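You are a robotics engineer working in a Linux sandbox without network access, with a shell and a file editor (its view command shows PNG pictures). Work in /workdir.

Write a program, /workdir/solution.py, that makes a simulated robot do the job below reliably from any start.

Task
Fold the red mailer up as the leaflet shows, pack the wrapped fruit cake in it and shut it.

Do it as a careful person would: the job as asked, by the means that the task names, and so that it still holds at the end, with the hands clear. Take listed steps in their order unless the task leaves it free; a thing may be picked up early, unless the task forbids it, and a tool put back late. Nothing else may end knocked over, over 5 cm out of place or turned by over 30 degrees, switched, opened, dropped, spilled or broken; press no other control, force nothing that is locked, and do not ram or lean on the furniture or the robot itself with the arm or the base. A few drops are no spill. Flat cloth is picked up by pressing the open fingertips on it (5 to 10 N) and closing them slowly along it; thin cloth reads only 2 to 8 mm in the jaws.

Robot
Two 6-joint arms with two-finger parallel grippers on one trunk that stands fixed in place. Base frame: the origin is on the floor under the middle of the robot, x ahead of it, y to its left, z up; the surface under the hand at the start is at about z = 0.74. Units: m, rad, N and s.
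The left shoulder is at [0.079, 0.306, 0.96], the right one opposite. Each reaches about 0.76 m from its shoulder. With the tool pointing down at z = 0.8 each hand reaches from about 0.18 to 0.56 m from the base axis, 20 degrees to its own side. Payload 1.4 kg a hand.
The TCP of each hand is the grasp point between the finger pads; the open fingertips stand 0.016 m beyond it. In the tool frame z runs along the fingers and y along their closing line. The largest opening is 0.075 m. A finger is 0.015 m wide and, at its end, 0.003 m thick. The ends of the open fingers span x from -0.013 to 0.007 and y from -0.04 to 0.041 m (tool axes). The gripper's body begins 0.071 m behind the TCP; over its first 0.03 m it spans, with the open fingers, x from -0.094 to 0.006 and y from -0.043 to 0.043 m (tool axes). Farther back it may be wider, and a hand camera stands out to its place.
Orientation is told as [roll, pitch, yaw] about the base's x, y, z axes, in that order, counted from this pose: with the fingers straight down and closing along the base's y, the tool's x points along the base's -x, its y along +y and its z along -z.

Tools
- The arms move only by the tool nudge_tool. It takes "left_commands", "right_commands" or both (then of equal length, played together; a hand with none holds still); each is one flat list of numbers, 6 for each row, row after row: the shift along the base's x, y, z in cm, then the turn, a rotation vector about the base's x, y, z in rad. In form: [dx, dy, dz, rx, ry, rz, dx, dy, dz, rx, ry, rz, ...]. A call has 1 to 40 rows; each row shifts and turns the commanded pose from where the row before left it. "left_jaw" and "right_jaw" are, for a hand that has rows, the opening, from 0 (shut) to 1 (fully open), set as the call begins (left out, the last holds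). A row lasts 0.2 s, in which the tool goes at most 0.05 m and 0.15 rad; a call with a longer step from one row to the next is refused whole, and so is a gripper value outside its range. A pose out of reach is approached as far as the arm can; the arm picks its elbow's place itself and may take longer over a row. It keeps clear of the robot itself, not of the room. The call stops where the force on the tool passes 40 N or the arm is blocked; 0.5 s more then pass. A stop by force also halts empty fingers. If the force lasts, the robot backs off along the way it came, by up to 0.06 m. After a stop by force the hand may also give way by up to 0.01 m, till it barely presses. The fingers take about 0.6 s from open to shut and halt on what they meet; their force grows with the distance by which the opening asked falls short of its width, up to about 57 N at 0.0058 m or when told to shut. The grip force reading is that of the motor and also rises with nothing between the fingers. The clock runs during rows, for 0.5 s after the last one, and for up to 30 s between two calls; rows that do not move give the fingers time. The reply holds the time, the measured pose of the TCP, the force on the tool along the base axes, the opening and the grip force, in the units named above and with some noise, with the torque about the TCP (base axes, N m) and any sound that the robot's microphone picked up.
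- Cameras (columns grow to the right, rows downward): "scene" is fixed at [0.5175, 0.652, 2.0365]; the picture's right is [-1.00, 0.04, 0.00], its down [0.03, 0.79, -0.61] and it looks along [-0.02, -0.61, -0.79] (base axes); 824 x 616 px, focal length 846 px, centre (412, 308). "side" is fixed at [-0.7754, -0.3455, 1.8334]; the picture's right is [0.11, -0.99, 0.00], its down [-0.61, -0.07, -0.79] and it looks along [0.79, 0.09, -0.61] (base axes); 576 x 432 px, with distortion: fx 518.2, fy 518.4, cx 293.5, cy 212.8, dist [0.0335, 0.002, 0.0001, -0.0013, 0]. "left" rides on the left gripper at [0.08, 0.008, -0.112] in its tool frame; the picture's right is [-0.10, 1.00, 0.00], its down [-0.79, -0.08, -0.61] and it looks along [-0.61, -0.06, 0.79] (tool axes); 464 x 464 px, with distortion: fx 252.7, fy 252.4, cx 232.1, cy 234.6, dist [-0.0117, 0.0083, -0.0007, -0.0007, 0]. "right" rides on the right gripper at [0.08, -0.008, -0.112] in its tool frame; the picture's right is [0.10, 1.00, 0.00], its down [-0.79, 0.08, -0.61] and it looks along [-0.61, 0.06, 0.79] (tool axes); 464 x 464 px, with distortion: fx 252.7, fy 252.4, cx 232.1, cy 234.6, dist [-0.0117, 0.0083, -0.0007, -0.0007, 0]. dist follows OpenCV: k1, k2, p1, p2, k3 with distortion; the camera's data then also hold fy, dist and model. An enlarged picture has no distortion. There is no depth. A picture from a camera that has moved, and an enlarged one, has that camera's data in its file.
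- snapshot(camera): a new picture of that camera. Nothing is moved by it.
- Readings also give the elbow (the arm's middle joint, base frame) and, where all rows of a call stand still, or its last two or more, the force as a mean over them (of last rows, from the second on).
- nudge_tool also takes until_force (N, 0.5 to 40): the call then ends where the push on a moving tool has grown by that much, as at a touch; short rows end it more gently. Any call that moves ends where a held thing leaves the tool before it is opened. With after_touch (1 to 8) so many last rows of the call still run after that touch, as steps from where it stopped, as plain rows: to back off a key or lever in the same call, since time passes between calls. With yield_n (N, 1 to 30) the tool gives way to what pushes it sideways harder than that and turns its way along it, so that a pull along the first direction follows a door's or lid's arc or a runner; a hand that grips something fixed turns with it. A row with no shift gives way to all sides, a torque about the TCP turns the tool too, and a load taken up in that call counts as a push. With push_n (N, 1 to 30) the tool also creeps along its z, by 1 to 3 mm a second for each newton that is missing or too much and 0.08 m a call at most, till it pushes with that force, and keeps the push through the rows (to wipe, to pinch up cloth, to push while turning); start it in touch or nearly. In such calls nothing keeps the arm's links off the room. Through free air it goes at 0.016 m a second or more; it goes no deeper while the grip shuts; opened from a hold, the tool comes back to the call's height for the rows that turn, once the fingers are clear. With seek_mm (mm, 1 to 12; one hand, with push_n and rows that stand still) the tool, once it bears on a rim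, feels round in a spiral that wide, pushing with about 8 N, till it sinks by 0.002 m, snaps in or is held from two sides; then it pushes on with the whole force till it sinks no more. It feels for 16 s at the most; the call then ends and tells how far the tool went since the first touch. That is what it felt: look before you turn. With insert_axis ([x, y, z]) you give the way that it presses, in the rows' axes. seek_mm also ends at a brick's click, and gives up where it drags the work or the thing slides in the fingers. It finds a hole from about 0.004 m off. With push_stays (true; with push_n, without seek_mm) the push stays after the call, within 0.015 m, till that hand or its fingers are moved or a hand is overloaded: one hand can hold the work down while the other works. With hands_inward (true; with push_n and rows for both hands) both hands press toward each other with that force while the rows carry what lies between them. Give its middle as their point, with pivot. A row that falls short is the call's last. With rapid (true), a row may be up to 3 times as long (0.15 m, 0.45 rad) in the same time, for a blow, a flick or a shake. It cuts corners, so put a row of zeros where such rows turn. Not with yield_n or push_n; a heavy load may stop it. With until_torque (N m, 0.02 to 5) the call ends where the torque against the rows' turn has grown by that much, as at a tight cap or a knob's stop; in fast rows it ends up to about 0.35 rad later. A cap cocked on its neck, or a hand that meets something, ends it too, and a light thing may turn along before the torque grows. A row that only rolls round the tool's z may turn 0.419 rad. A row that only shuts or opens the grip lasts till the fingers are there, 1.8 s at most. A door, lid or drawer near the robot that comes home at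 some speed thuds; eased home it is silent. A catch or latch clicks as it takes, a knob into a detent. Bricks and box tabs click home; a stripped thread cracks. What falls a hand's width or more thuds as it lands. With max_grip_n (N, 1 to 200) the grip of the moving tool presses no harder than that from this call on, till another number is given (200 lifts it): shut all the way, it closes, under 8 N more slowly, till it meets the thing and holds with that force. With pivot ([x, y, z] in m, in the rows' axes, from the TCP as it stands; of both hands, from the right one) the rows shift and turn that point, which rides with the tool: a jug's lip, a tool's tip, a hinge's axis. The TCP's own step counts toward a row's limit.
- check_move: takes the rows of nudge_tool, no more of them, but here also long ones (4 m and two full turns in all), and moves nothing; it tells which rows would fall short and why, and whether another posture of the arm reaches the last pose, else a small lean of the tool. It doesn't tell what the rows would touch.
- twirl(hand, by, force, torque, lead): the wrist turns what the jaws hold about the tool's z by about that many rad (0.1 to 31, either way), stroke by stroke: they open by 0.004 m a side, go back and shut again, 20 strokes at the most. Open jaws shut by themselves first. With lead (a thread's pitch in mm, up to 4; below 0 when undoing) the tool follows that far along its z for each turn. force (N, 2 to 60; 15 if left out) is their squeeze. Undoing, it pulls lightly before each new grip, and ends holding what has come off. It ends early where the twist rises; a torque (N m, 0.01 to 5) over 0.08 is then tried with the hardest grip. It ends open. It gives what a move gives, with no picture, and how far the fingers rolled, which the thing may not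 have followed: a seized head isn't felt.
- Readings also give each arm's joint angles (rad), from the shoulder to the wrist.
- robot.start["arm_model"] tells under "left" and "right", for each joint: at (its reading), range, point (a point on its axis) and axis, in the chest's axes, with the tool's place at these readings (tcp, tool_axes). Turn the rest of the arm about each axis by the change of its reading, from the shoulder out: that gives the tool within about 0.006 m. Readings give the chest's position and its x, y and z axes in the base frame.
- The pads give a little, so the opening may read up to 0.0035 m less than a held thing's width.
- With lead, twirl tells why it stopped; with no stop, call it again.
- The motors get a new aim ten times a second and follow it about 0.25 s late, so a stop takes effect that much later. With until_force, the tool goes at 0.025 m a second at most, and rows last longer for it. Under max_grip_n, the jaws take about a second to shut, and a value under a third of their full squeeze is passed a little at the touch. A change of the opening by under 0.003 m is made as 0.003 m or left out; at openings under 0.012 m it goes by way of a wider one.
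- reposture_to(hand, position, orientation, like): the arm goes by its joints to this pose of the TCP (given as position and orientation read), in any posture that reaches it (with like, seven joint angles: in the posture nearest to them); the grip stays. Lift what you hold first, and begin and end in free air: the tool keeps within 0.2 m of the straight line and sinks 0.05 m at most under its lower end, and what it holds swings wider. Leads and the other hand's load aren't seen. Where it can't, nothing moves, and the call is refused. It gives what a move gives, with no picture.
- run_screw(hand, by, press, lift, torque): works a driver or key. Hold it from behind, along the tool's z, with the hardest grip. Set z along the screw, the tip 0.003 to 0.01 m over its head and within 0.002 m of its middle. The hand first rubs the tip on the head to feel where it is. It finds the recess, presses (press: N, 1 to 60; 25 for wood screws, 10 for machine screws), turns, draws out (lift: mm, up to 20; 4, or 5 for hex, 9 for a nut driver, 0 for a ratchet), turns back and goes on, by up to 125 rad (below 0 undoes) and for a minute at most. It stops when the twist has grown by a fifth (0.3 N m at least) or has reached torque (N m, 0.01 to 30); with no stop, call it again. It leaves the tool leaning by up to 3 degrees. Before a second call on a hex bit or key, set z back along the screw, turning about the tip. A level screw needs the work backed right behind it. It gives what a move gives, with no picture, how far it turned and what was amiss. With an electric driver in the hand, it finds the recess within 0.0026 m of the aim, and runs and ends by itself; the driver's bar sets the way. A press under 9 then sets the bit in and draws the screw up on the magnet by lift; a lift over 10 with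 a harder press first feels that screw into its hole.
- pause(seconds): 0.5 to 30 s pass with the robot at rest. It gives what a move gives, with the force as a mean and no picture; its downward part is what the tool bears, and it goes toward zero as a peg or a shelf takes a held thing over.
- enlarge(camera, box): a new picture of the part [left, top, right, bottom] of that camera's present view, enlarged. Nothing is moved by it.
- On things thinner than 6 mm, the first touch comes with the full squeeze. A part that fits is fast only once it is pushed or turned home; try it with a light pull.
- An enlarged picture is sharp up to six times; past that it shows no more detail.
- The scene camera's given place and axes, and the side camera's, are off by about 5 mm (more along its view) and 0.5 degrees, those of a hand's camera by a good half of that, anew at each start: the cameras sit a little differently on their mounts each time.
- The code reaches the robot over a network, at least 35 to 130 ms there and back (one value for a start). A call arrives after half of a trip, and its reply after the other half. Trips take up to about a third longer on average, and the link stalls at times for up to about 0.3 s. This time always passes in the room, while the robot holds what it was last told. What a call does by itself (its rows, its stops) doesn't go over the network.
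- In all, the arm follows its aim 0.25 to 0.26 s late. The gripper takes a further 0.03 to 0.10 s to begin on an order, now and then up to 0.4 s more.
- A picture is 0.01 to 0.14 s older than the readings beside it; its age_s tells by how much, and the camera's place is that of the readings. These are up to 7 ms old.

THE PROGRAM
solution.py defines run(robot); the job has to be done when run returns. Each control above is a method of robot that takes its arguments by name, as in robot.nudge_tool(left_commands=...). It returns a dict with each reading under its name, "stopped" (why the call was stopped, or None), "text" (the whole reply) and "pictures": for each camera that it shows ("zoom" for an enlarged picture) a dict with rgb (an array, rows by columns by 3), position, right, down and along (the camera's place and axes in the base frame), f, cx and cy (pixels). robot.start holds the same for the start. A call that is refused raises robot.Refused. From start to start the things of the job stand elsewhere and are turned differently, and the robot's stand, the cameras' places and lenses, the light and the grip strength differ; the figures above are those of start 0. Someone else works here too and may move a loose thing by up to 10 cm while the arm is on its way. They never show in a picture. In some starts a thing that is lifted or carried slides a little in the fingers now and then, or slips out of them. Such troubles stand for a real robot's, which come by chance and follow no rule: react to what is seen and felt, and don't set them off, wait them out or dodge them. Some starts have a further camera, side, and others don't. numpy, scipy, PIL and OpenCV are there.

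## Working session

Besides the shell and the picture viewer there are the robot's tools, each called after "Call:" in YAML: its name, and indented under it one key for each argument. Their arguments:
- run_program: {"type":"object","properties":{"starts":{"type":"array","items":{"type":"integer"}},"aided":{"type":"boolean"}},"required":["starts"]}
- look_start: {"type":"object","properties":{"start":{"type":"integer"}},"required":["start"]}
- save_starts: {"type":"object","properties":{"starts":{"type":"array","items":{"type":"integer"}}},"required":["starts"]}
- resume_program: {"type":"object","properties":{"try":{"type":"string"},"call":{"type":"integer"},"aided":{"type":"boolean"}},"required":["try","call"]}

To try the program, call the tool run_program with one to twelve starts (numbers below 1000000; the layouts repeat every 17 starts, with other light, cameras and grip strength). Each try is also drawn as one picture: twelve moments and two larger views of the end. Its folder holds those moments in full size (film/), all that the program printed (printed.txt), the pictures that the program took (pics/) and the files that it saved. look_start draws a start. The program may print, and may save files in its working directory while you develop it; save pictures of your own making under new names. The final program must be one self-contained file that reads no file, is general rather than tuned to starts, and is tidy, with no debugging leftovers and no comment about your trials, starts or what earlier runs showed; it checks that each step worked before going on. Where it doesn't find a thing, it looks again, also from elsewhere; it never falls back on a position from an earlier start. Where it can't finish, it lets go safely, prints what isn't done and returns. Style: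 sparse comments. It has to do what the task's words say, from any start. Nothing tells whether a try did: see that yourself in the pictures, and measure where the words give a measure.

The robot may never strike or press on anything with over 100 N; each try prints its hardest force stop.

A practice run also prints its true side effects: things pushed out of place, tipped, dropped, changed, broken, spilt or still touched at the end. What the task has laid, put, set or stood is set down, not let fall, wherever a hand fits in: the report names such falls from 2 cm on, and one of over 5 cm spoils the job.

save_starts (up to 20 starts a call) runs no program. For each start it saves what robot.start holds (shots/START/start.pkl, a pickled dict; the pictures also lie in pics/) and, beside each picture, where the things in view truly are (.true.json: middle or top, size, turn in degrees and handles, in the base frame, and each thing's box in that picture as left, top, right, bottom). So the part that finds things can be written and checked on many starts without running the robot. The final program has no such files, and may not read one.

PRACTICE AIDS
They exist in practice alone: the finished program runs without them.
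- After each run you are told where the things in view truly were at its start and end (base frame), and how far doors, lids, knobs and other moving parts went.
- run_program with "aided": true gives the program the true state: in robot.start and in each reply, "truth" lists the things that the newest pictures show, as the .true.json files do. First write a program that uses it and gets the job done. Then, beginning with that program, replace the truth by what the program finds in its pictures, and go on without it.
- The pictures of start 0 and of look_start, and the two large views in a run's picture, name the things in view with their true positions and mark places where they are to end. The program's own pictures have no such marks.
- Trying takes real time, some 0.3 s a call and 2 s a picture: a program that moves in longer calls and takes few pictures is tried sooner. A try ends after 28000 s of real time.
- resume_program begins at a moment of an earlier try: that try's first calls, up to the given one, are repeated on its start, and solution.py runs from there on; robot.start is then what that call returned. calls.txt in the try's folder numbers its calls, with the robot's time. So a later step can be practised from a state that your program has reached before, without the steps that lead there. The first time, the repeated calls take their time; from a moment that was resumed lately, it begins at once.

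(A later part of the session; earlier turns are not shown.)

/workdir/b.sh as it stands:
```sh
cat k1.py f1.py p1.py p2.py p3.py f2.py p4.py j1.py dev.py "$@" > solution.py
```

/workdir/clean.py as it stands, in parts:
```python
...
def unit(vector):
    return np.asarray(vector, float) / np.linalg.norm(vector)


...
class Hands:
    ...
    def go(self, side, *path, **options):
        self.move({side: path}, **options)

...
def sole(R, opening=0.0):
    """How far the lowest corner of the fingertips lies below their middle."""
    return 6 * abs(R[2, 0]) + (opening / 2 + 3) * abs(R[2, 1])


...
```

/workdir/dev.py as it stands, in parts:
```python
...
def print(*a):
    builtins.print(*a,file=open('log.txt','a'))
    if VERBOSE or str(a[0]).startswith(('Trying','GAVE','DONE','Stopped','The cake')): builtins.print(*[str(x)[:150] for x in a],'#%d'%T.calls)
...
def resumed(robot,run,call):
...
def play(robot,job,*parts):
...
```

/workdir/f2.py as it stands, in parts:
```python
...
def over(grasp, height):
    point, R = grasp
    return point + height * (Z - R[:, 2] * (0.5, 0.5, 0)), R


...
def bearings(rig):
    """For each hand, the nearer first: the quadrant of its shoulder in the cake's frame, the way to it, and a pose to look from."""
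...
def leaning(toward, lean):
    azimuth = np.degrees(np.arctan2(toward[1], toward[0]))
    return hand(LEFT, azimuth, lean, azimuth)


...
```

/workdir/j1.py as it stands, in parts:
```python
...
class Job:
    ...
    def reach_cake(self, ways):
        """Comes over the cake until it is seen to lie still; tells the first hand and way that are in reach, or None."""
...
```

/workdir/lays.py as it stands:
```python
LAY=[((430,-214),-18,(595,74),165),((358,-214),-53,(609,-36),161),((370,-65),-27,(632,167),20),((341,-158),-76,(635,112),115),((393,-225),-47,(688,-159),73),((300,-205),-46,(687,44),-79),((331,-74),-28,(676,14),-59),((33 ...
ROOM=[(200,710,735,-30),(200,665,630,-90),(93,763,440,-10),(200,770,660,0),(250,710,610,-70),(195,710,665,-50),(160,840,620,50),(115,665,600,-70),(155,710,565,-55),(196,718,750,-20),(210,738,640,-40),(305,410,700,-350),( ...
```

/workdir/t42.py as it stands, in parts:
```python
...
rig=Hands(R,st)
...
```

Call:
run_program:
  starts: [65,47,46,55,45,49]
  aided: true

```text
start 65: the program ran to its end; ended at 1247 s after 658 calls; force stops 0; side effects: none; picture: runs/085_start65/film.png
truly, at the start (base frame, m): red mailer middle [0.388, -0.013, 0.741], turned -112.0 degrees; wrapped fruit cake middle [0.745, 0.204, 0.759], turned -23.0 degrees; red mailer inside top [0.391, -0.015, 0.743], turned -112.0 degrees; red mailer right outer wall middle [0.334, -0.143, 0.741], turned to 0.0 degrees (shut 90.0, open 0.0); red mailer right wall top middle [0.321, -0.175, 0.741], turned to 0.0 degrees (shut 90.0, open 0.0); red mailer right front ear middle [0.253, -0.101, 0.741], turned to -0.0 degrees (shut 90.0, open 0.0); red mailer left front ear middle [0.353, 0.144, 0.741], turned to -0.0 degrees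 (shut 90.0, open 0.0); red mailer right inner wall middle [0.308, -0.207, 0.741], turned to 0.0 degrees (shut 90.0, open 0.0); red mailer right back ear middle [0.422, -0.17, 0.741], turned to 0.0 degrees (shut 90.0, open 0.0); red mailer left wall top middle [0.454, 0.149, 0.741], turned to 0.0 degrees (shut 90.0, open 0.0); red mailer left inner wall middle [0.467, 0.18, 0.741], turned to 0.0 degrees (shut 90.0, open 0.0); red mailer front wall middle [0.302, 0.022, 0.741], turned to 0.0 degrees (shut 90.0, open 0.0); red mailer left outer wall middle [0.441, 0.116, 0.741], turned to 0.0 degrees (shut 90.0, open 0.0); red mailer back wall middle [0.474, -0.048, 0.741], turned to -0.0 degrees (shut 90.0, open 0.0); red mailer right lid wing middle [0.513, -0.195, 0.741], turned to 0.0 degrees (shut 90.0, open 0.0); red mailer left back ear middle [0.523, 0.075, 0.741], turned to 0.0 degrees (shut 90.0, open 0.0)
truly, at the end (base frame, m): red mailer middle [0.453, 0.056, 0.741], turned -87.0 degrees; wrapped fruit cake middle [0.455, 0.059, 0.762], turned -88.0 degrees; red mailer inside top [0.457, 0.056, 0.743], turned -87.0 degrees; red mailer right wall top middle [0.457, -0.049, 0.804], turned to 93.9 degrees (shut 90.0, open 0.0); red mailer left wall top middle [0.448, 0.161, 0.804], turned to 91.9 degrees (shut 90.0, open 0.0); red mailer right lid wing middle [0.457, -0.041, 0.779], turned to 89.7 degrees (shut 90.0, open 0.0); red mailer right outer wall middle [0.457, -0.052, 0.773], turned to 89.6 degrees (shut 90.0, open 0.0); red mailer right inner wall middle [0.457, -0.045, 0.773], turned to 85.5 degrees (shut 90.0, open 0.0); red mailer right back ear middle [0.491, -0.047, 0.771], turned to 89.6 degrees (shut 90.0, open 0.0); red mailer left lid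 wing middle [0.449, 0.153, 0.779], turned to 89.0 degrees (shut 90.0, open 0.0); red mailer left outer wall middle [0.448, 0.165, 0.773], turned to 89.6 degrees (shut 90.0, open 0.0); red mailer right front ear middle [0.423, -0.05, 0.772], turned to 89.5 degrees (shut 90.0, open 0.0); red mailer left inner wall middle [0.448, 0.157, 0.773], turned to 87.5 degrees (shut 90.0, open 0.0); red mailer left back ear middle [0.481, 0.163, 0.771], turned to 89.6 degrees (shut 90.0, open 0.0); red mailer left front ear middle [0.414, 0.16, 0.772], turned to 89.5 degrees (shut 90.0, open 0.0); red mailer lid middle [0.453, 0.056, 0.802], turned to 91.2 degrees (shut 90.0, open 0.0)
truly, parts that move: red mailer right outer wall turns from 90 (shut) to 0 (open) degrees: 0 at the start, -0.3 to 90.4 on the way, 89.6 at the end; red mailer right wall top turns from 90 (shut) to 0 (open) degrees: 0 at the start, -0.5 to 99.2 on the way, 93.9 at the end; red mailer right front ear turns from 90 (shut) to 0 (open) degrees: -0 at the start, -9 to 154.4 on the way, 89.5 at the end; red mailer left front ear turns from 90 (shut) to 0 (open) degrees: -0 at the start, -9 to 149.3 on the way, 89.5 at the end; red mailer right inner wall turns from 90 (shut) to 0 (open) degrees: 0 at the start, 0 to 110.2 on the way, 85.5 at the end; red mailer right back ear turns from 90 (shut) to 0 (open) degrees: 0 at the start, -28.9 to 154.2 on the way, 89.6 at the end; red mailer left wall top turns from 90 (shut) to 0 (open) degrees: 0 at the start, -0.1 to 99.3 on the way, 91.9 at the end; red mailer left inner wall turns from 90 (shut) to 0 (open) degrees: 0 at the start, 0 to 105.5 on the way, 87.5 at the end
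DONE #658

start 47: the program ran to its end; ended at 1218 s after 639 calls; force stops 0; side effects: none; picture: runs/085_start47/film.png
truly, at the start (base frame, m): red mailer middle [0.45, -0.054, 0.741], turned -165.0 degrees; wrapped fruit cake middle [0.561, 0.253, 0.759], turned -61.0 degrees; red mailer inside top [0.451, -0.057, 0.743], turned -165.0 degrees; red mailer right outer wall middle [0.315, -0.09, 0.741], turned to 0.0 degrees (shut 90.0, open 0.0); red mailer right wall top middle [0.281, -0.1, 0.741], turned to 0.0 degrees (shut 90.0, open 0.0); red mailer right inner wall middle [0.248, -0.109, 0.741], turned to 0.0 degrees (shut 90.0, open 0.0); red mailer right back ear middle [0.347, -0.177, 0.741], turned to 0.0 degrees (shut 90.0, open 0.0); red mailer right front ear middle [0.298, 0.0, 0.741], turned to -0.0 degrees (shut 90.0, open 0.0); red mailer back wall middle [0.475, -0.143, 0.741], turned to -0.0 degrees (shut 90.0, open 0.0); red mailer right lid wing middle [0.383, -0.264, 0.741], turned to 0.0 degrees (shut 90.0, open 0.0); red mailer front wall middle [0.426, 0.036, 0.741], turned to 0.0 degrees (shut 90.0, open 0.0); red mailer lid middle [0.499, -0.232, 0.741], turned to -0.0 degrees (shut 90.0, open 0.0); red mailer left outer wall middle [0.585, -0.017, 0.741], turned to 0.0 degrees (shut 90.0, open 0.0); red mailer left back ear middle [0.602, -0.107, 0.741], turned to 0.0 degrees (shut 90.0, open 0.0); red mailer left front ear middle [0.554, 0.07, 0.741], turned to -0.0 degrees (shut 90.0, open 0.0); red mailer tuck flap middle [0.522, -0.316, 0.741], turned to -0.0 degrees (shut 90.0, open 0.0)
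truly, at the end (base frame, m): red mailer middle [0.4, -0.005, 0.741], turned -93.0 degrees; wrapped fruit cake middle [0.402, 0.0, 0.762], turned -93.0 degrees; red mailer inside top [0.404, -0.005, 0.743], turned -93.0 degrees; red mailer right wall top middle [0.394, -0.11, 0.804], turned to 93.0 degrees (shut 90.0, open 0.0); red mailer left wall top middle [0.405, 0.1, 0.805], turned to 86.4 degrees (shut 90.0, open 0.0); red mailer right outer wall middle [0.394, -0.113, 0.773], turned to 89.6 degrees (shut 90.0, open 0.0); red mailer right lid wing middle [0.395, -0.101, 0.779], turned to 90.5 degrees (shut 90.0, open 0.0); red mailer left lid wing middle [0.405, 0.093, 0.779], turned to 89.1 degrees (shut 90.0, open 0.0); red mailer left outer wall middle [0.405, 0.104, 0.773], turned to 89.6 degrees (shut 90.0, open 0.0); red mailer right back ear middle [0.428, -0.111, 0.771], turned to 89.6 degrees (shut 90.0, open 0.0); red mailer right inner wall middle [0.395, -0.106, 0.773], turned to 86.4 degrees (shut 90.0, open 0.0); red mailer left inner wall middle [0.405, 0.097, 0.774], turned to 93.0 degrees (shut 90.0, open 0.0); red mailer left back ear middle [0.438, 0.099, 0.771], turned to 89.6 degrees (shut 90.0, open 0.0); red mailer right front ear middle [0.36, -0.108, 0.772], turned to 89.5 degrees (shut 90.0, open 0.0); red mailer left front ear middle [0.371, 0.102, 0.772], turned to 89.5 degrees (shut 90.0, open 0.0); red mailer lid middle [0.4, -0.005, 0.802], turned to 91.2 degrees (shut 90.0, open 0.0)
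truly, parts that move: red mailer right outer wall turns from 90 (shut) to 0 (open) degrees: 0 at the start, -0.2 to 90.4 on the way, 89.6 at the end; red mailer right wall top turns from 90 (shut) to 0 (open) degrees: 0 at the start, -0.6 to 98.9 on the way, 93 at the end; red mailer right inner wall turns from 90 (shut) to 0 (open) degrees: 0 at the start, 0 to 110.1 on the way, 86.4 at the end; red mailer right back ear turns from 90 (shut) to 0 (open) degrees: 0 at the start, -28 to 149.6 on the way, 89.6 at the end; red mailer right front ear turns from 90 (shut) to 0 (open) degrees: -0 at the start, -7.9 to 159.9 on the way, 89.5 at the end; red mailer back wall turns from 90 (shut) to 0 (open) degrees: -0 at the start, -0 to 148.1 on the way, 90.9 at the end; red mailer right lid wing turns from 90 (shut) to 0 (open) degrees: 0 at the start, -0.5 to 153 on the way, 90.5 at the end; red mailer front wall turns from 90 (shut) to 0 (open) degrees: 0 at the start, 0 to 138.7 on the way, 89.5 at the end
DONE #639

start 46: the program ran to its end; ended at 345 s after 254 calls; force stops 0; side effects: none; picture: runs/085_start46/film.png
truly, at the start (base frame, m): red mailer middle [0.383, 0.039, 0.741], turned -141.0 degrees; wrapped fruit cake middle [0.694, 0.006, 0.759], turned -96.0 degrees; red mailer inside top [0.386, 0.036, 0.743], turned -141.0 degrees; red mailer right back ear middle [0.337, -0.115, 0.741], turned to 0.0 degrees (shut 90.0, open 0.0); red mailer right outer wall middle [0.274, -0.048, 0.741], turned to 0.0 degrees (shut 90.0, open 0.0); red mailer right wall top middle [0.247, -0.07, 0.741], turned to 0.0 degrees (shut 90.0, open 0.0); red mailer right inner wall middle [0.22, -0.092, 0.741], turned to 0.0 degrees (shut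 90.0, open 0.0); red mailer right lid wing middle [0.405, -0.181, 0.741], turned to 0.0 degrees (shut 90.0, open 0.0); red mailer back wall middle [0.441, -0.034, 0.741], turned to -0.0 degrees (shut 90.0, open 0.0); red mailer front wall middle [0.325, 0.112, 0.741], turned to 0.0 degrees (shut 90.0, open 0.0); red mailer right front ear middle [0.223, 0.028, 0.741], turned to -0.0 degrees (shut 90.0, open 0.0); red mailer lid middle [0.498, -0.105, 0.741], turned to -0.0 degrees (shut 90.0, open 0.0); red mailer left front ear middle [0.429, 0.193, 0.741], turned to -0.0 degrees (shut 90.0, open 0.0); red mailer left outer wall middle [0.493, 0.126, 0.741], turned to 0.0 degrees (shut 90.0, open 0.0); red mailer tuck flap middle [0.553, -0.174, 0.741], turned to -0.0 degrees (shut 90.0, open 0.0); red mailer left wall top middle [0.52, 0.148, 0.741], turned to 0.0 degrees (shut 90.0, open 0.0)
truly, at the end (base frame, m): red mailer middle [0.376, 0.009, 0.742], turned -123.0 degrees; wrapped fruit cake middle [0.76, 0.051, 0.759], turned -130.0 degrees; red mailer inside top [0.379, 0.007, 0.743], turned -123.0 degrees; red mailer right back ear middle [0.381, -0.152, 0.742], turned to 0.1 degrees (shut 90.0, open 0.0); red mailer left front ear middle [0.37, 0.17, 0.742], turned to 0.0 degrees (shut 90.0, open 0.0); red mailer left wall top middle [0.47, 0.156, 0.742], turned to -0.1 degrees (shut 90.0, open 0.0); red mailer left outer wall middle [0.451, 0.127, 0.742], turned to 0.0 degrees (shut 90.0, open 0.0); red mailer left inner wall middle [0.489, 0.185, 0.742], turned to 0.1 degrees (shut 90.0, open 0.0); red mailer right lid wing middle [0.466, -0.193, 0.742], turned to 0.0 degrees (shut 90.0, open 0.0); red mailer right wall top middle [0.281, -0.138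, 0.742], turned to 0.0 degrees (shut 90.0, open 0.0); red mailer right outer wall middle [0.3, -0.109, 0.742], turned to 0.0 degrees (shut 90.0, open 0.0); red mailer right inner wall middle [0.262, -0.167, 0.742], turned to 0.0 degrees (shut 90.0, open 0.0); red mailer left back ear middle [0.524, 0.071, 0.742], turned to 0.0 degrees (shut 90.0, open 0.0); red mailer front wall middle [0.298, 0.059, 0.742], turned to 0.1 degrees (shut 90.0, open 0.0); red mailer back wall middle [0.454, -0.041, 0.742], turned to -0.0 degrees (shut 90.0, open 0.0); red mailer lid middle [0.531, -0.091, 0.742], turned to -0.0 degrees (shut 90.0, open 0.0)
truly, parts that move: red mailer right back ear turns from 90 (shut) to 0 (open) degrees: 0 at the start, 0 to 0.1 on the way, 0.1 at the end; red mailer right outer wall turns from 90 (shut) to 0 (open) degrees: 0 at the start, 0 to 0 on the way, 0 at the end; red mailer right wall top turns from 90 (shut) to 0 (open) degrees: 0 at the start, 0 to 0 on the way, 0 at the end; red mailer right inner wall turns from 90 (shut) to 0 (open) degrees: 0 at the start, 0 to 0 on the way, 0 at the end; red mailer right lid wing turns from 90 (shut) to 0 (open) degrees: 0 at the start, 0 to 0 on the way, 0 at the end; red mailer back wall turns from 90 (shut) to 0 (open) degrees: -0 at the start, -0 to -0 on the way, -0 at the end; red mailer front wall turns from 90 (shut) to 0 (open) degrees: 0 at the start, 0 to 0.1 on the way, 0.1 at the end; red mailer right front ear turns from 90 (shut) to 0 (open) degrees: -0 at the start, -0 to 0.2 on the way, 0.2 at the end
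Trying again: the cake lies out of reach #33
Trying again: the cake lies out of reach #134
Trying again: the cake lies out of reach #148
Trying again: the cake lies out of reach #162
Trying again: the cake lies out of reach #176
Trying again: the cake lies out of reach #190
Trying again: the cake lies out of reach #204
Trying again: the cake lies out of reach #218
GAVE UP the mailer and the cake could not be put in place #254

start 55: the program ran to its end; ended at 1332 s after 708 calls; force stops 0; side effects: none; picture: runs/085_start55/film.png
truly, at the start (base frame, m): red mailer middle [0.393, -0.225, 0.741], turned -137.0 degrees; wrapped fruit cake middle [0.688, -0.159, 0.759], turned 73.0 degrees; red mailer inside top [0.396, -0.228, 0.743], turned -137.0 degrees; red mailer right wall top middle [0.265, -0.344, 0.741], turned to 0.0 degrees (shut 90.0, open 0.0); red mailer right outer wall middle [0.29, -0.32, 0.741], turned to 0.0 degrees (shut 90.0, open 0.0); red mailer right inner wall middle [0.24, -0.368, 0.741], turned to 0.0 degrees (shut 90.0, open 0.0); red mailer right front ear middle [0.233, -0.248, 0.741], turned to -0.0 degrees (shut 90.0, open 0.0); red mailer right back ear middle [0.358, -0.382, 0.741], turned to 0.0 degrees (shut 90.0, open 0.0); red mailer front wall middle [0.33, -0.157, 0.741], turned to 0.0 degrees (shut 90.0, open 0.0); red mailer back wall middle [0.456, -0.293, 0.741], turned to -0.0 degrees (shut 90.0, open 0.0); red mailer left front ear middle [0.427, -0.068, 0.741], turned to -0.0 degrees (shut 90.0, open 0.0); red mailer right lid wing middle [0.431, -0.443, 0.741], turned to 0.0 degrees (shut 90.0, open 0.0); red mailer lid middle [0.518, -0.36, 0.741], turned to -0.0 degrees (shut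 90.0, open 0.0); red mailer left outer wall middle [0.495, -0.13, 0.741], turned to 0.0 degrees (shut 90.0, open 0.0); red mailer left wall top middle [0.521, -0.106, 0.741], turned to 0.0 degrees (shut 90.0, open 0.0); red mailer left inner wall middle [0.546, -0.083, 0.741], turned to 0.0 degrees (shut 90.0, open 0.0)
truly, at the end (base frame, m): red mailer middle [0.425, -0.107, 0.741], turned -86.0 degrees; wrapped fruit cake middle [0.43, -0.101, 0.762], turned -86.0 degrees; red mailer inside top [0.429, -0.106, 0.743], turned -86.0 degrees; red mailer left wall top middle [0.418, -0.002, 0.804], turned to 92.3 degrees (shut 90.0, open 0.0); red mailer right wall top middle [0.432, -0.212, 0.804], turned to 92.5 degrees (shut 90.0, open 0.0); red mailer left lid wing middle [0.419, -0.009, 0.779], turned to 89.0 degrees (shut 90.0, open 0.0); red mailer left outer wall middle [0.418, 0.002, 0.773], turned to 89.6 degrees (shut 90.0, open 0.0); red mailer right lid wing middle [0.432, -0.204, 0.779], turned to 89.5 degrees (shut 90.0, open 0.0); red mailer right outer wall middle [0.433, -0.215, 0.773], turned to 89.6 degrees (shut 90.0, open 0.0); red mailer left back ear middle [0.452, 0.0, 0.771], turned to 89.6 degrees (shut 90.0, open 0.0); red mailer left inner wall middle [0.419, -0.006, 0.773], turned to 87.1 degrees (shut 90.0, open 0.0); red mailer right inner wall middle [0.432, -0.208, 0.773], turned to 86.8 degrees (shut 90.0, open 0.0); red mailer left front ear middle [0.384, -0.004, 0.772], turned to 89.5 degrees (shut 90.0, open 0.0); red mailer right front ear middle [0.398, -0.214, 0.772], turned to 89.5 degrees (shut 90.0, open 0.0); red mailer lid middle [0.426, -0.107, 0.802], turned to 91.3 degrees (shut 90.0, open 0.0); red mailer back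 wall middle [0.486, -0.103, 0.773], turned to 90.9 degrees (shut 90.0, open 0.0)
truly, parts that move: red mailer right wall top turns from 90 (shut) to 0 (open) degrees: 0 at the start, -0.6 to 99.1 on the way, 92.5 at the end; red mailer right outer wall turns from 90 (shut) to 0 (open) degrees: 0 at the start, -0.2 to 90.4 on the way, 89.6 at the end; red mailer right inner wall turns from 90 (shut) to 0 (open) degrees: 0 at the start, 0 to 109.7 on the way, 86.8 at the end; red mailer right front ear turns from 90 (shut) to 0 (open) degrees: -0 at the start, -14.5 to 154.7 on the way, 89.5 at the end; red mailer right back ear turns from 90 (shut) to 0 (open) degrees: 0 at the start, -30.2 to 151.9 on the way, 89.6 at the end; red mailer front wall turns from 90 (shut) to 0 (open) degrees: 0 at the start, 0 to 141.8 on the way, 89.5 at the end; red mailer back wall turns from 90 (shut) to 0 (open) degrees: -0 at the start, -0 to 148.6 on the way, 90.9 at the end; red mailer left front ear turns from 90 (shut) to 0 (open) degrees: -0 at the start, -14.5 to 152.6 on the way, 89.5 at the end
DONE #708

start 45: the program ran to its end; ended at 1275 s after 660 calls; force stops 0; side effects: none; picture: runs/085_start45/film.png
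truly, at the start (base frame, m): red mailer middle [0.434, -0.155, 0.741], turned -118.0 degrees; wrapped fruit cake middle [0.615, 0.187, 0.759], turned 133.0 degrees; red mailer inside top [0.437, -0.157, 0.743], turned -118.0 degrees; egg box middle [0.43, 0.6, 0.895], turned -90.0 degrees; red mailer right outer wall middle [0.369, -0.279, 0.741], turned to 0.0 degrees (shut 90.0, open 0.0); red mailer right wall top middle [0.353, -0.31, 0.741], turned to 0.0 degrees (shut 90.0, open 0.0); red mailer right front ear middle [0.291, -0.23, 0.741], turned to -0.0 degrees (shut 90.0, open 0.0); red mailer right inner wall middle [0.337, -0.341, 0.741], turned to 0.0 degrees (shut 90.0, open 0.0); red mailer right back ear middle [0.454, -0.315, 0.741], turned to 0.0 degrees (shut 90.0, open 0.0); red mailer front wall middle [0.352, -0.112, 0.741], turned to 0.0 degrees (shut 90.0, open 0.0); red mailer back wall middle [0.516, -0.198, 0.741], turned to -0.0 degrees (shut 90.0, open 0.0); red mailer right lid wing middle [0.542, -0.348, 0.741], turned to 0.0 degrees (shut 90.0, open 0.0); red mailer lid middle [0.597, -0.241, 0.741], turned to -0.0 degrees (shut 90.0, open 0.0); red mailer left outer wall middle [0.499, -0.031, 0.741], turned to 0.0 degrees (shut 90.0, open 0.0); red mailer left front ear middle [0.414, 0.005, 0.741], turned to -0.0 degrees (shut 90.0, open 0.0); red mailer left back ear middle [0.576, -0.08, 0.741], turned to 0.0 degrees (shut 90.0, open 0.0)
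truly, at the end (base frame, m): red mailer middle [0.407, 0.0, 0.741], turned -86.0 degrees; wrapped fruit cake middle [0.406, 0.009, 0.762], turned 94.0 degrees; red mailer inside top [0.411, 0.0, 0.743], turned -86.0 degrees; red mailer right wall top middle [0.414, -0.105, 0.804], turned to 93.7 degrees (shut 90.0, open 0.0); red mailer left wall top middle [0.399, 0.105, 0.805], turned to 87.9 degrees (shut 90.0, open 0.0); red mailer right lid wing middle [0.414, -0.097, 0.779], turned to 90.4 degrees (shut 90.0, open 0.0); red mailer right outer wall middle [0.414, -0.108, 0.773], turned to 89.6 degrees (shut 90.0, open 0.0); red mailer right back ear middle [0.448, -0.102, 0.771], turned to 89.6 degrees (shut 90.0, open 0.0); red mailer right inner wall middle [0.414, -0.101, 0.773], turned to 85.7 degrees (shut 90.0, open 0.0); red mailer left lid wing middle [0.4, 0.097, 0.779], turned to 89.1 degrees (shut 90.0, open 0.0); red mailer left outer wall middle [0.399, 0.108, 0.773], turned to 89.6 degrees (shut 90.0, open 0.0); red mailer right front ear middle [0.38, -0.107, 0.772], turned to 89.5 degrees (shut 90.0, open 0.0); red mailer left inner wall middle [0.399, 0.101, 0.774], turned to 91.4 degrees (shut 90.0, open 0.0); red mailer left back ear middle [0.433, 0.107, 0.771], turned to 89.6 degrees (shut 90.0, open 0.0); red mailer left front ear middle [0.365, 0.102, 0.772], turned to 89.5 degrees (shut 90.0, open 0.0); red mailer lid middle [0.407, 0.0, 0.802], turned to 91.1 degrees (shut 90.0, open 0.0)
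truly, parts that move: red mailer right outer wall turns from 90 (shut) to 0 (open) degrees: 0 at the start, -0.3 to 90.4 on the way, 89.6 at the end; red mailer right wall top turns from 90 (shut) to 0 (open) degrees: 0 at the start, -0.6 to 99 on the way, 93.7 at the end; red mailer right front ear turns from 90 (shut) to 0 (open) degrees: -0 at the start, -12.7 to 155.6 on the way, 89.5 at the end; red mailer right inner wall turns from 90 (shut) to 0 (open) degrees: 0 at the start, 0 to 109.7 on the way, 85.7 at the end; red mailer right back ear turns from 90 (shut) to 0 (open) degrees: 0 at the start, -29.1 to 153.9 on the way, 89.6 at the end; red mailer front wall turns from 90 (shut) to 0 (open) degrees: 0 at the start, 0 to 141 on the way, 89.3 at the end; red mailer back wall turns from 90 (shut) to 0 (open) degrees: -0 at the start, -0 to 148.4 on the way, 91 at the end; red mailer right lid wing turns from 90 (shut) to 0 (open) degrees: 0 at the start, -0.5 to 152.5 on the way, 90.4 at the end
DONE #660

start 49: the program ran to its end; ended at 1226 s after 634 calls; force stops 0; side effects: none; picture: runs/085_start49/film.png
truly, at the start (base frame, m): red mailer middle [0.429, -0.088, 0.741], turned -134.0 degrees; wrapped fruit cake middle [0.598, 0.229, 0.759], turned 130.0 degrees; red mailer inside top [0.432, -0.091, 0.743], turned -134.0 degrees; red mailer right front ear middle [0.271, -0.119, 0.741], turned to -0.0 degrees (shut 90.0, open 0.0); red mailer right outer wall middle [0.331, -0.188, 0.741], turned to 0.0 degrees (shut 90.0, open 0.0); red mailer right wall top middle [0.307, -0.213, 0.741], turned to 0.0 degrees (shut 90.0, open 0.0); red mailer right inner wall middle [0.283, -0.238, 0.741], turned to 0.0 degrees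 (shut 90.0, open 0.0); red mailer front wall middle [0.362, -0.023, 0.741], turned to 0.0 degrees (shut 90.0, open 0.0); red mailer right back ear middle [0.402, -0.247, 0.741], turned to 0.0 degrees (shut 90.0, open 0.0); red mailer back wall middle [0.495, -0.153, 0.741], turned to -0.0 degrees (shut 90.0, open 0.0); red mailer right lid wing middle [0.478, -0.304, 0.741], turned to 0.0 degrees (shut 90.0, open 0.0); red mailer left front ear middle [0.455, 0.071, 0.741], turned to -0.0 degrees (shut 90.0, open 0.0); red mailer lid middle [0.561, -0.217, 0.741], turned to -0.0 degrees (shut 90.0, open 0.0); red mailer left outer wall middle [0.526, 0.012, 0.741], turned to 0.0 degrees (shut 90.0, open 0.0); red mailer left back ear middle [0.587, -0.057, 0.741], turned to 0.0 degrees (shut 90.0, open 0.0); red mailer left wall top middle [0.551, 0.037, 0.741], turned to 0.0 degrees (shut 90.0, open 0.0)
truly, at the end (base frame, m): red mailer middle [0.4, 0.031, 0.741], turned -89.0 degrees; wrapped fruit cake middle [0.401, 0.035, 0.762], turned 91.0 degrees; red mailer inside top [0.404, 0.031, 0.743], turned -89.0 degrees; red mailer left wall top middle [0.398, 0.136, 0.804], turned to 91.7 degrees (shut 90.0, open 0.0); red mailer right wall top middle [0.402, -0.074, 0.804], turned to 93.5 degrees (shut 90.0, open 0.0); red mailer left lid wing middle [0.398, 0.128, 0.779], turned to 90.3 degrees (shut 90.0, open 0.0); red mailer left outer wall middle [0.398, 0.14, 0.773], turned to 89.6 degrees (shut 90.0, open 0.0); red mailer right lid wing middle [0.402, -0.066, 0.779], turned to 89.7 degrees (shut 90.0, open 0.0); red mailer right outer wall middle [0.402, -0.077, 0.773], turned to 89.6 degrees (shut 90.0, open 0.0); red mailer left back ear middle [0.431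, 0.137, 0.771], turned to 89.6 degrees (shut 90.0, open 0.0); red mailer left inner wall middle [0.398, 0.133, 0.773], turned to 87.7 degrees (shut 90.0, open 0.0); red mailer right inner wall middle [0.402, -0.07, 0.773], turned to 85.9 degrees (shut 90.0, open 0.0); red mailer left front ear middle [0.363, 0.136, 0.772], turned to 89.5 degrees (shut 90.0, open 0.0); red mailer lid middle [0.4, 0.031, 0.803], turned to 91.0 degrees (shut 90.0, open 0.0); red mailer back wall middle [0.461, 0.033, 0.773], turned to 90.8 degrees (shut 90.0, open 0.0); red mailer tuck flap middle [0.341, 0.03, 0.772], turned to 88.6 degrees (shut 90.0, open 0.0)
truly, parts that move: red mailer right front ear turns from 90 (shut) to 0 (open) degrees: -0 at the start, -7.1 to 160.8 on the way, 89.5 at the end; red mailer right outer wall turns from 90 (shut) to 0 (open) degrees: 0 at the start, -0.3 to 90.4 on the way, 89.6 at the end; red mailer right wall top turns from 90 (shut) to 0 (open) degrees: 0 at the start, -0.6 to 98.7 on the way, 93.5 at the end; red mailer right inner wall turns from 90 (shut) to 0 (open) degrees: 0 at the start, 0 to 109 on the way, 85.9 at the end; red mailer front wall turns from 90 (shut) to 0 (open) degrees: 0 at the start, 0 to 138.3 on the way, 89.6 at the end; red mailer right back ear turns from 90 (shut) to 0 (open) degrees: 0 at the start, -28.5 to 150.7 on the way, 89.6 at the end; red mailer back wall turns from 90 (shut) to 0 (open) degrees: -0 at the start, -0 to 148.2 on the way, 90.8 at the end; red mailer right lid wing turns from 90 (shut) to 0 (open) degrees: 0 at the start, 0 to 151.3 on the way, 89.7 at the end
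DONE #634
```

```bash
cd /workdir && head -c 6500 runs/085_start46/log.txt
```

```text
cal 5/6 [382.9 34.9 -51.6] true [383.  39. -51.] rms 0.48
cal 7/8 [383.9 39.6 -51.2] true [383.  39. -51.] rms 0.60
   cake [692 8 84][-2.4 2.2 0.2]
room -45.0 153 [374 -3 -26] [428 57 -4] [428 57 -4]
> park_cake #28 t45
   cake [748 -54 80][6.8 -0.0 -0.2]
Trying again: the cake lies out of reach
look #50 bad 0.000 [385 39 -51] err [0.7 -0.1 -0.1]
   cake [739 -52 80][-2.3 2.0 0.3]
> park_cake #50 t77
   cake [744 -52 80][2.3 1.3 -0.0]
   cake [743 -50 80][1.2 3.7 0.2]
   raked r[-42 66 28] e[0 0 -3] F[1 -1 -1] w0.0 box[26 369 -131]/0 cake[34 13 167]/0
   cake [733 -14 67][-2.6 1.0 -0.0]
look #77 bad 0.000 [385 39 -51] err [1.0 -0.3 -0.1]
   cake [735 -14 67][-1.0 0.6 0.1]
> park_cake #77 t116
   cake [739 -14 67][3.0 0.4 -0.3]
   cake [740 -14 67][4.3 1.0 0.1]
   raked r[-43 66 19] e[-1 0 -3] F[1 -1 0] w0.0 cake[36 12 168]/0
   cake [740 24 55][-2.7 -0.6 0.2]
look #104 bad 0.000 [385 39 -51] err [0.6 -0.3 -0.1]
   cake [741 24 55][-1.6 0.1 0.5]
> park_cake #104 t155
   cake [745 26 55][1.7 2.0 -0.1]
   cake [745 27 55][2.0 2.5 -0.0]
   raked r[-43 65 28] e[-1 -1 -3] F[2 -1 0] w0.0 cake[28 0 175]/0
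   cake [758 48 50][-2.5 -2.5 0.3]
look #134 bad 0.000 [385 39 -51] err [0.8 -0.2 -0.1]
   cake [759 50 52][-2.2 -0.3 1.8]
> park_cake #134 t198
Trying again: the cake lies out of reach
look #148 bad 0.000 [385 39 -51] err [0.7 -0.2 -0.1]
   cake [759 51 52][-1.9 0.7 1.9]
> park_cake #148 t214
Trying again: the cake lies out of reach
look #162 bad 0.000 [385 39 -51] err [0.9 -0.3 -0.1]
   cake [760 50 50][-1.0 0.2 0.4]
> park_cake #162 t230
Trying again: the cake lies out of reach
look #176 bad 0.000 [384 39 -51] err [0.5 -0.3 -0.0]
   cake [759 51 52][-1.8 0.4 1.8]
> park_cake #176 t246
Trying again: the cake lies out of reach
look #190 bad 0.000 [385 39 -51] err [0.8 -0.2 -0.0]
   cake [760 50 51][-1.4 0.2 1.1]
> park_cake #190 t262
Trying again: the cake lies out of reach
look #204 bad 0.000 [385 39 -51] err [0.9 -0.3 -0.1]
   cake [760 50 50][-1.0 0.2 0.4]
> park_cake #204 t278
Trying again: the cake lies out of reach
look #218 bad 0.000 [385 40 -51] err [0.8 0.0 -0.1]
   cake [759 51 52][-1.7 0.9 1.9]
> park_cake #218 t295
Trying again: the cake lies out of reach
look #232 bad 0.000 [385 40 -51] err [0.9 -0.1 -0.1]
   cake [759 51 52][-1.6 0.7 2.0]
> slide #232 t311
   touch l[547 170 4] e[0 0 3] F[0 0 3] w0.0
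   press l[546 169 2] e[-1 -1 -1] F[1 -1 15] w0.0
   touch r[413 -188 1] e[0 0 1] F[-1 0 2] w0.0
   press r[413 -189 0] e[0 -1 -2] F[2 1 13] w0.0
   dragged l[479 179 1] e[14 -5 -2] F[6 0 12] w0.0 r[487 -200 0] e[-10 -3 -2] F[-5 -1 9] w0.0 box[378 10 -33]/0
look #254 bad 0.000 [377 9 -33] err [0.2 -0.9 0.6]
   cake [759 51 50][-1.7 0.7 0.3]
GAVE UP the mailer and the cake could not be put in place
memory 465
```

View /workdir/runs/085_start46/film.png

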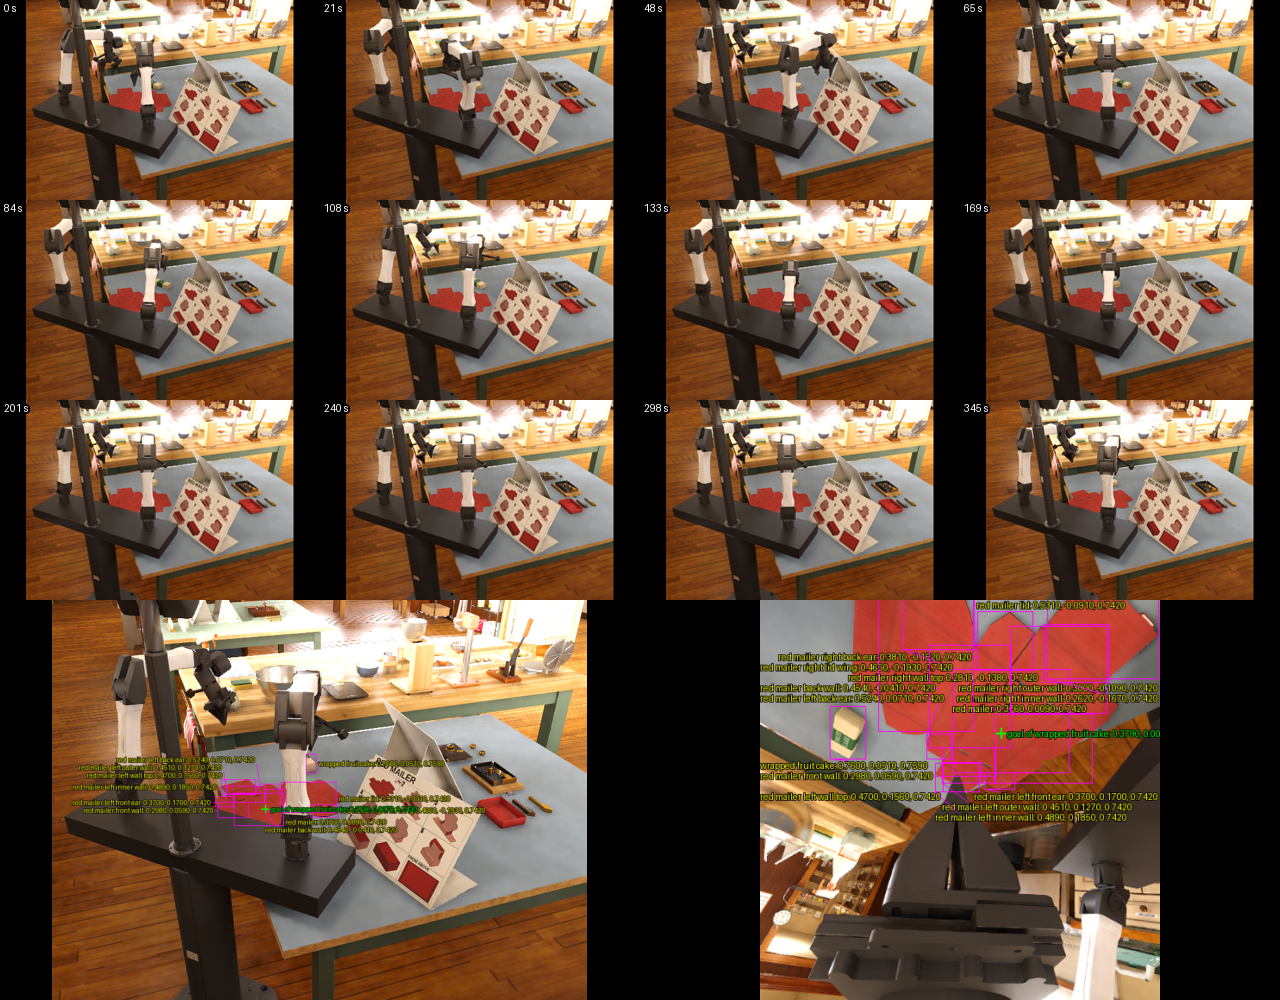

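```bash
cd /workdir && cat t42.py; cat x4.py | head -30; cat > x6.py <<'E'


VERBOSE=True
def run(robot):
    job = resumed(robot,'085_start46',50); rig=job.rig
    def ways():
        for lean in (40, 48, 55):
            for side, signs, toward, looking in bearings(rig):
                point, R = signs * (52, 6, 38), leaning(toward, lean)
                yield side, [looking, (point + sole(R) * Z, R), (point + 70 * toward + sole(R) * Z, R)]
    def part():
        side,path=job.reach_cake(ways)
        (p,R),(q,_)=path
        print(side,p,np.degrees(np.arccos(-R[2,2])))
        N=4
        rig.go(side, over(path[0],20), jaws=0, hold=2,tag='over')
        rig.go(side, (p,R), step=5, hold=2, tag='touch')
        rig.go(side, (p,R,-N*Z), hold=3, tag='press')
        for f in (0.25,0.5,0.75,1):
            rig.go(side, (p+f*(q-p),R,-N*Z+2.5*unit(q-p)), step=8, hold=0, tag='drag')
        rig.go(side, (q,R),(q+20*Z,R), over(path[1],110), tag='up')
    play(robot, job, part)
E
sh b.sh x6.py
```

```text
exec(open('off.py').read())
from lays import *
st=pickle.load(open('shots/14/start.pkl','rb'))
class R: start=st
rig=Hands(R,st)
rng=np.random.default_rng(0)
tot=0
def way(p):
    rig.set_frame(p)
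    for k,ways in enumerate((grasps(SIDES,CAKE_GRASPS[2:]),*(w(rig) for w,_ in FETCHES))):
        for j,(s,path) in enumerate(ways):
            if rig.reaches(s,*path): return k,j
    return 5,0
for i,(_,_,c,yaw) in enumerate(LAY):
    n=0;kinds=[0]*6; bad=[]
    for k in range(40):
        a=k*9; r=rng.uniform(55,100); p=np.r_[np.array(c)+r*heading(a)[:2],yaw+rng.uniform(-8,8)]
        f=way(p)[0]; kinds[f]+=1
        if f>=4:
            sh=min((rig.arms[s].points[0][:2] for s in SIDES),key=lambda q:np.linalg.norm(q-p[:2])); v=p[:2]-sh
            bad.append('%d/%d'%(np.linalg.norm(v),abs((p[2]-np.degrees(np.arctan2(v[1],v[0]))+90)%180-90)))
    tot+=kinds[5]; print(i,c,yaw,way(np.r_[c,yaw]),kinds,*bad)
print(tot/40/17, way(np.array([791,169,-24.])))


def run(robot):
    M = Dev(robot, (370, -50), 0)
    M.rebase((392, 68), -7); M.ang.setdefault('front', 81); M.ang.setdefault('back', 81)
    s = LEFT
    p, R, _ = under_side(s, 0)
    M.go(LEFT, ((60, 240, 150), hand(LEFT, 180, 45, 110)), (p + (0, 50, 60), R), (p + (0, 50, 0), R))
    hold_floor(M, -s)
    M.go(s, (p, R), tag='under')
    M.go(s, *[under_side(s, a) for a in np.linspace(10, 88, 8)], tag='raised')
    M.wait(3)
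    M.go(s, *[under_side(s, a, f) for a, f in ((75, .6), (60, .3), (45, 0), (30, 0))], (at(s, -12, 270, 70), R), (at(s, -12, 260, 130), inside(s)), tag='off')
    roll_side(M, s)
    M.go(s, (at(s, -8, 105, 26), None), jaws=30, hold=4, tag='let go')
    M.go(s, (at(s, -30, 105, 110), None), tag='up')
    leave_floor(M, -s)
    M.look((0, 60, 40), 200)
```

Call:
resume_program:
  try: "085_start46"
  call: 50
  aided: true

```text
start 46: the program ran to its end; ended at 97 s after 14 calls; force stops 0; side effects: none; picture: runs/086_start46/film.png
truly, at the start (base frame, m): red mailer middle [0.383, 0.039, 0.741], turned -141.0 degrees; wrapped fruit cake middle [0.694, 0.006, 0.759], turned -96.0 degrees; red mailer inside top [0.386, 0.036, 0.743], turned -141.0 degrees; red mailer right back ear middle [0.337, -0.115, 0.741], turned to 0.0 degrees (shut 90.0, open 0.0); red mailer right outer wall middle [0.274, -0.048, 0.741], turned to 0.0 degrees (shut 90.0, open 0.0); red mailer right wall top middle [0.247, -0.07, 0.741], turned to 0.0 degrees (shut 90.0, open 0.0); red mailer right inner wall middle [0.22, -0.092, 0.741], turned to 0.0 degrees (shut 90.0, open 0.0); red mailer right lid wing middle [0.405, -0.181, 0.741], turned to 0.0 degrees (shut 90.0, open 0.0); red mailer back wall middle [0.441, -0.034, 0.741], turned to -0.0 degrees (shut 90.0, open 0.0); red mailer front wall middle [0.325, 0.112, 0.741], turned to 0.0 degrees (shut 90.0, open 0.0); red mailer right front ear middle [0.223, 0.028, 0.741], turned to -0.0 degrees (shut 90.0, open 0.0); red mailer lid middle [0.498, -0.105, 0.741], turned to -0.0 degrees (shut 90.0, open 0.0); red mailer left front ear middle [0.429, 0.193, 0.741], turned to -0.0 degrees (shut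 90.0, open 0.0); red mailer left outer wall middle [0.493, 0.126, 0.741], turned to 0.0 degrees (shut 90.0, open 0.0); red mailer tuck flap middle [0.553, -0.174, 0.741], turned to -0.0 degrees (shut 90.0, open 0.0); red mailer left wall top middle [0.52, 0.148, 0.741], turned to 0.0 degrees (shut 90.0, open 0.0)
truly, at the end (base frame, m): red mailer middle [0.383, 0.039, 0.741], turned -141.0 degrees; wrapped fruit cake middle [0.741, -0.053, 0.759], turned -100.0 degrees; red mailer inside top [0.386, 0.036, 0.743], turned -141.0 degrees; red mailer tuck flap middle [0.553, -0.174, 0.741], turned to -0.0 degrees (shut 90.0, open 0.0); red mailer left lid wing middle [0.593, -0.031, 0.741], turned to 0.0 degrees (shut 90.0, open 0.0); red mailer lid middle [0.498, -0.105, 0.741], turned to -0.0 degrees (shut 90.0, open 0.0); red mailer back wall middle [0.441, -0.034, 0.741], turned to -0.0 degrees (shut 90.0, open 0.0); red mailer left back ear middle [0.544, 0.05, 0.741], turned to 0.0 degrees (shut 90.0, open 0.0); red mailer right lid wing middle [0.405, -0.181, 0.741], turned to 0.0 degrees (shut 90.0, open 0.0); red mailer right back ear middle [0.337, -0.115, 0.741], turned to 0.0 degrees (shut 90.0, open 0.0); red mailer left outer wall middle [0.493, 0.126, 0.741], turned to 0.0 degrees (shut 90.0, open 0.0); red mailer left wall top middle [0.52, 0.148, 0.741], turned to 0.0 degrees (shut 90.0, open 0.0); red mailer left inner wall middle [0.547, 0.17, 0.741], turned to 0.0 degrees (shut 90.0, open 0.0); leaflet middle [0.835, -0.397, 0.873], turned 45.0 degrees; red mailer right outer wall middle [0.274, -0.048, 0.741], turned to 0.0 degrees (shut 90.0, open 0.0); red mailer left front ear middle [0.429, 0.193, 0.741], turned to -0.0 degrees (shut 90.0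, open 0.0)
truly, parts that move: red mailer right back ear turns from 90 (shut) to 0 (open) degrees: 0 at the start, 0 to 0 on the way, 0 at the end; red mailer right outer wall turns from 90 (shut) to 0 (open) degrees: 0 at the start, 0 to 0 on the way, 0 at the end; red mailer right wall top turns from 90 (shut) to 0 (open) degrees: 0 at the start, 0 to 0 on the way, 0 at the end; red mailer right inner wall turns from 90 (shut) to 0 (open) degrees: 0 at the start, 0 to 0 on the way, 0 at the end; red mailer right lid wing turns from 90 (shut) to 0 (open) degrees: 0 at the start, 0 to 0 on the way, 0 at the end; red mailer back wall turns from 90 (shut) to 0 (open) degrees: -0 at the start, -0 to -0 on the way, -0 at the end; red mailer front wall turns from 90 (shut) to 0 (open) degrees: 0 at the start, 0 to 0 on the way, 0 at the end; red mailer right front ear turns from 90 (shut) to 0 (open) degrees: -0 at the start, -0 to -0 on the way, -0 at the end
   cake [744 -52 80][2.4 1.4 -0.0] #54
   cake [743 -51 80][1.8 3.2 0.1] #56
-1 [-52.           6.          42.91491227] 54.99999999999999 #56
   over r[-56 14 64] e[0 0 1] F[-1 3 0] w0.0 box[26 370 -131]/0 cake[-3 1 180]/0 #57
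   touch r[-52 5 45] e[0 -1 2] F[-1 3 1] w0.0 #58
   press r[-51 5 43] e[1 -1 0] F[0 -1 4] w0.0 #59
   drag r[-58 20 42] e[2 -2 -1] F[-1 1 5] w0.0 #60
   drag r[-72 48 25] e[-5 11 -18] F[0 -2 0] w0.0 #61
   drag r[-82 66 24] e[-6 13 -19] F[2 -3 0] w0.0 #62
   drag r[-91 82 23] e[-7 14 -20] F[0 -1 0] w0.0 #63
   up r[-103 108 153] e[1 -1 0] F[1 -3 -1] w0.0 #64
DONE #64
memory 187 #64
```

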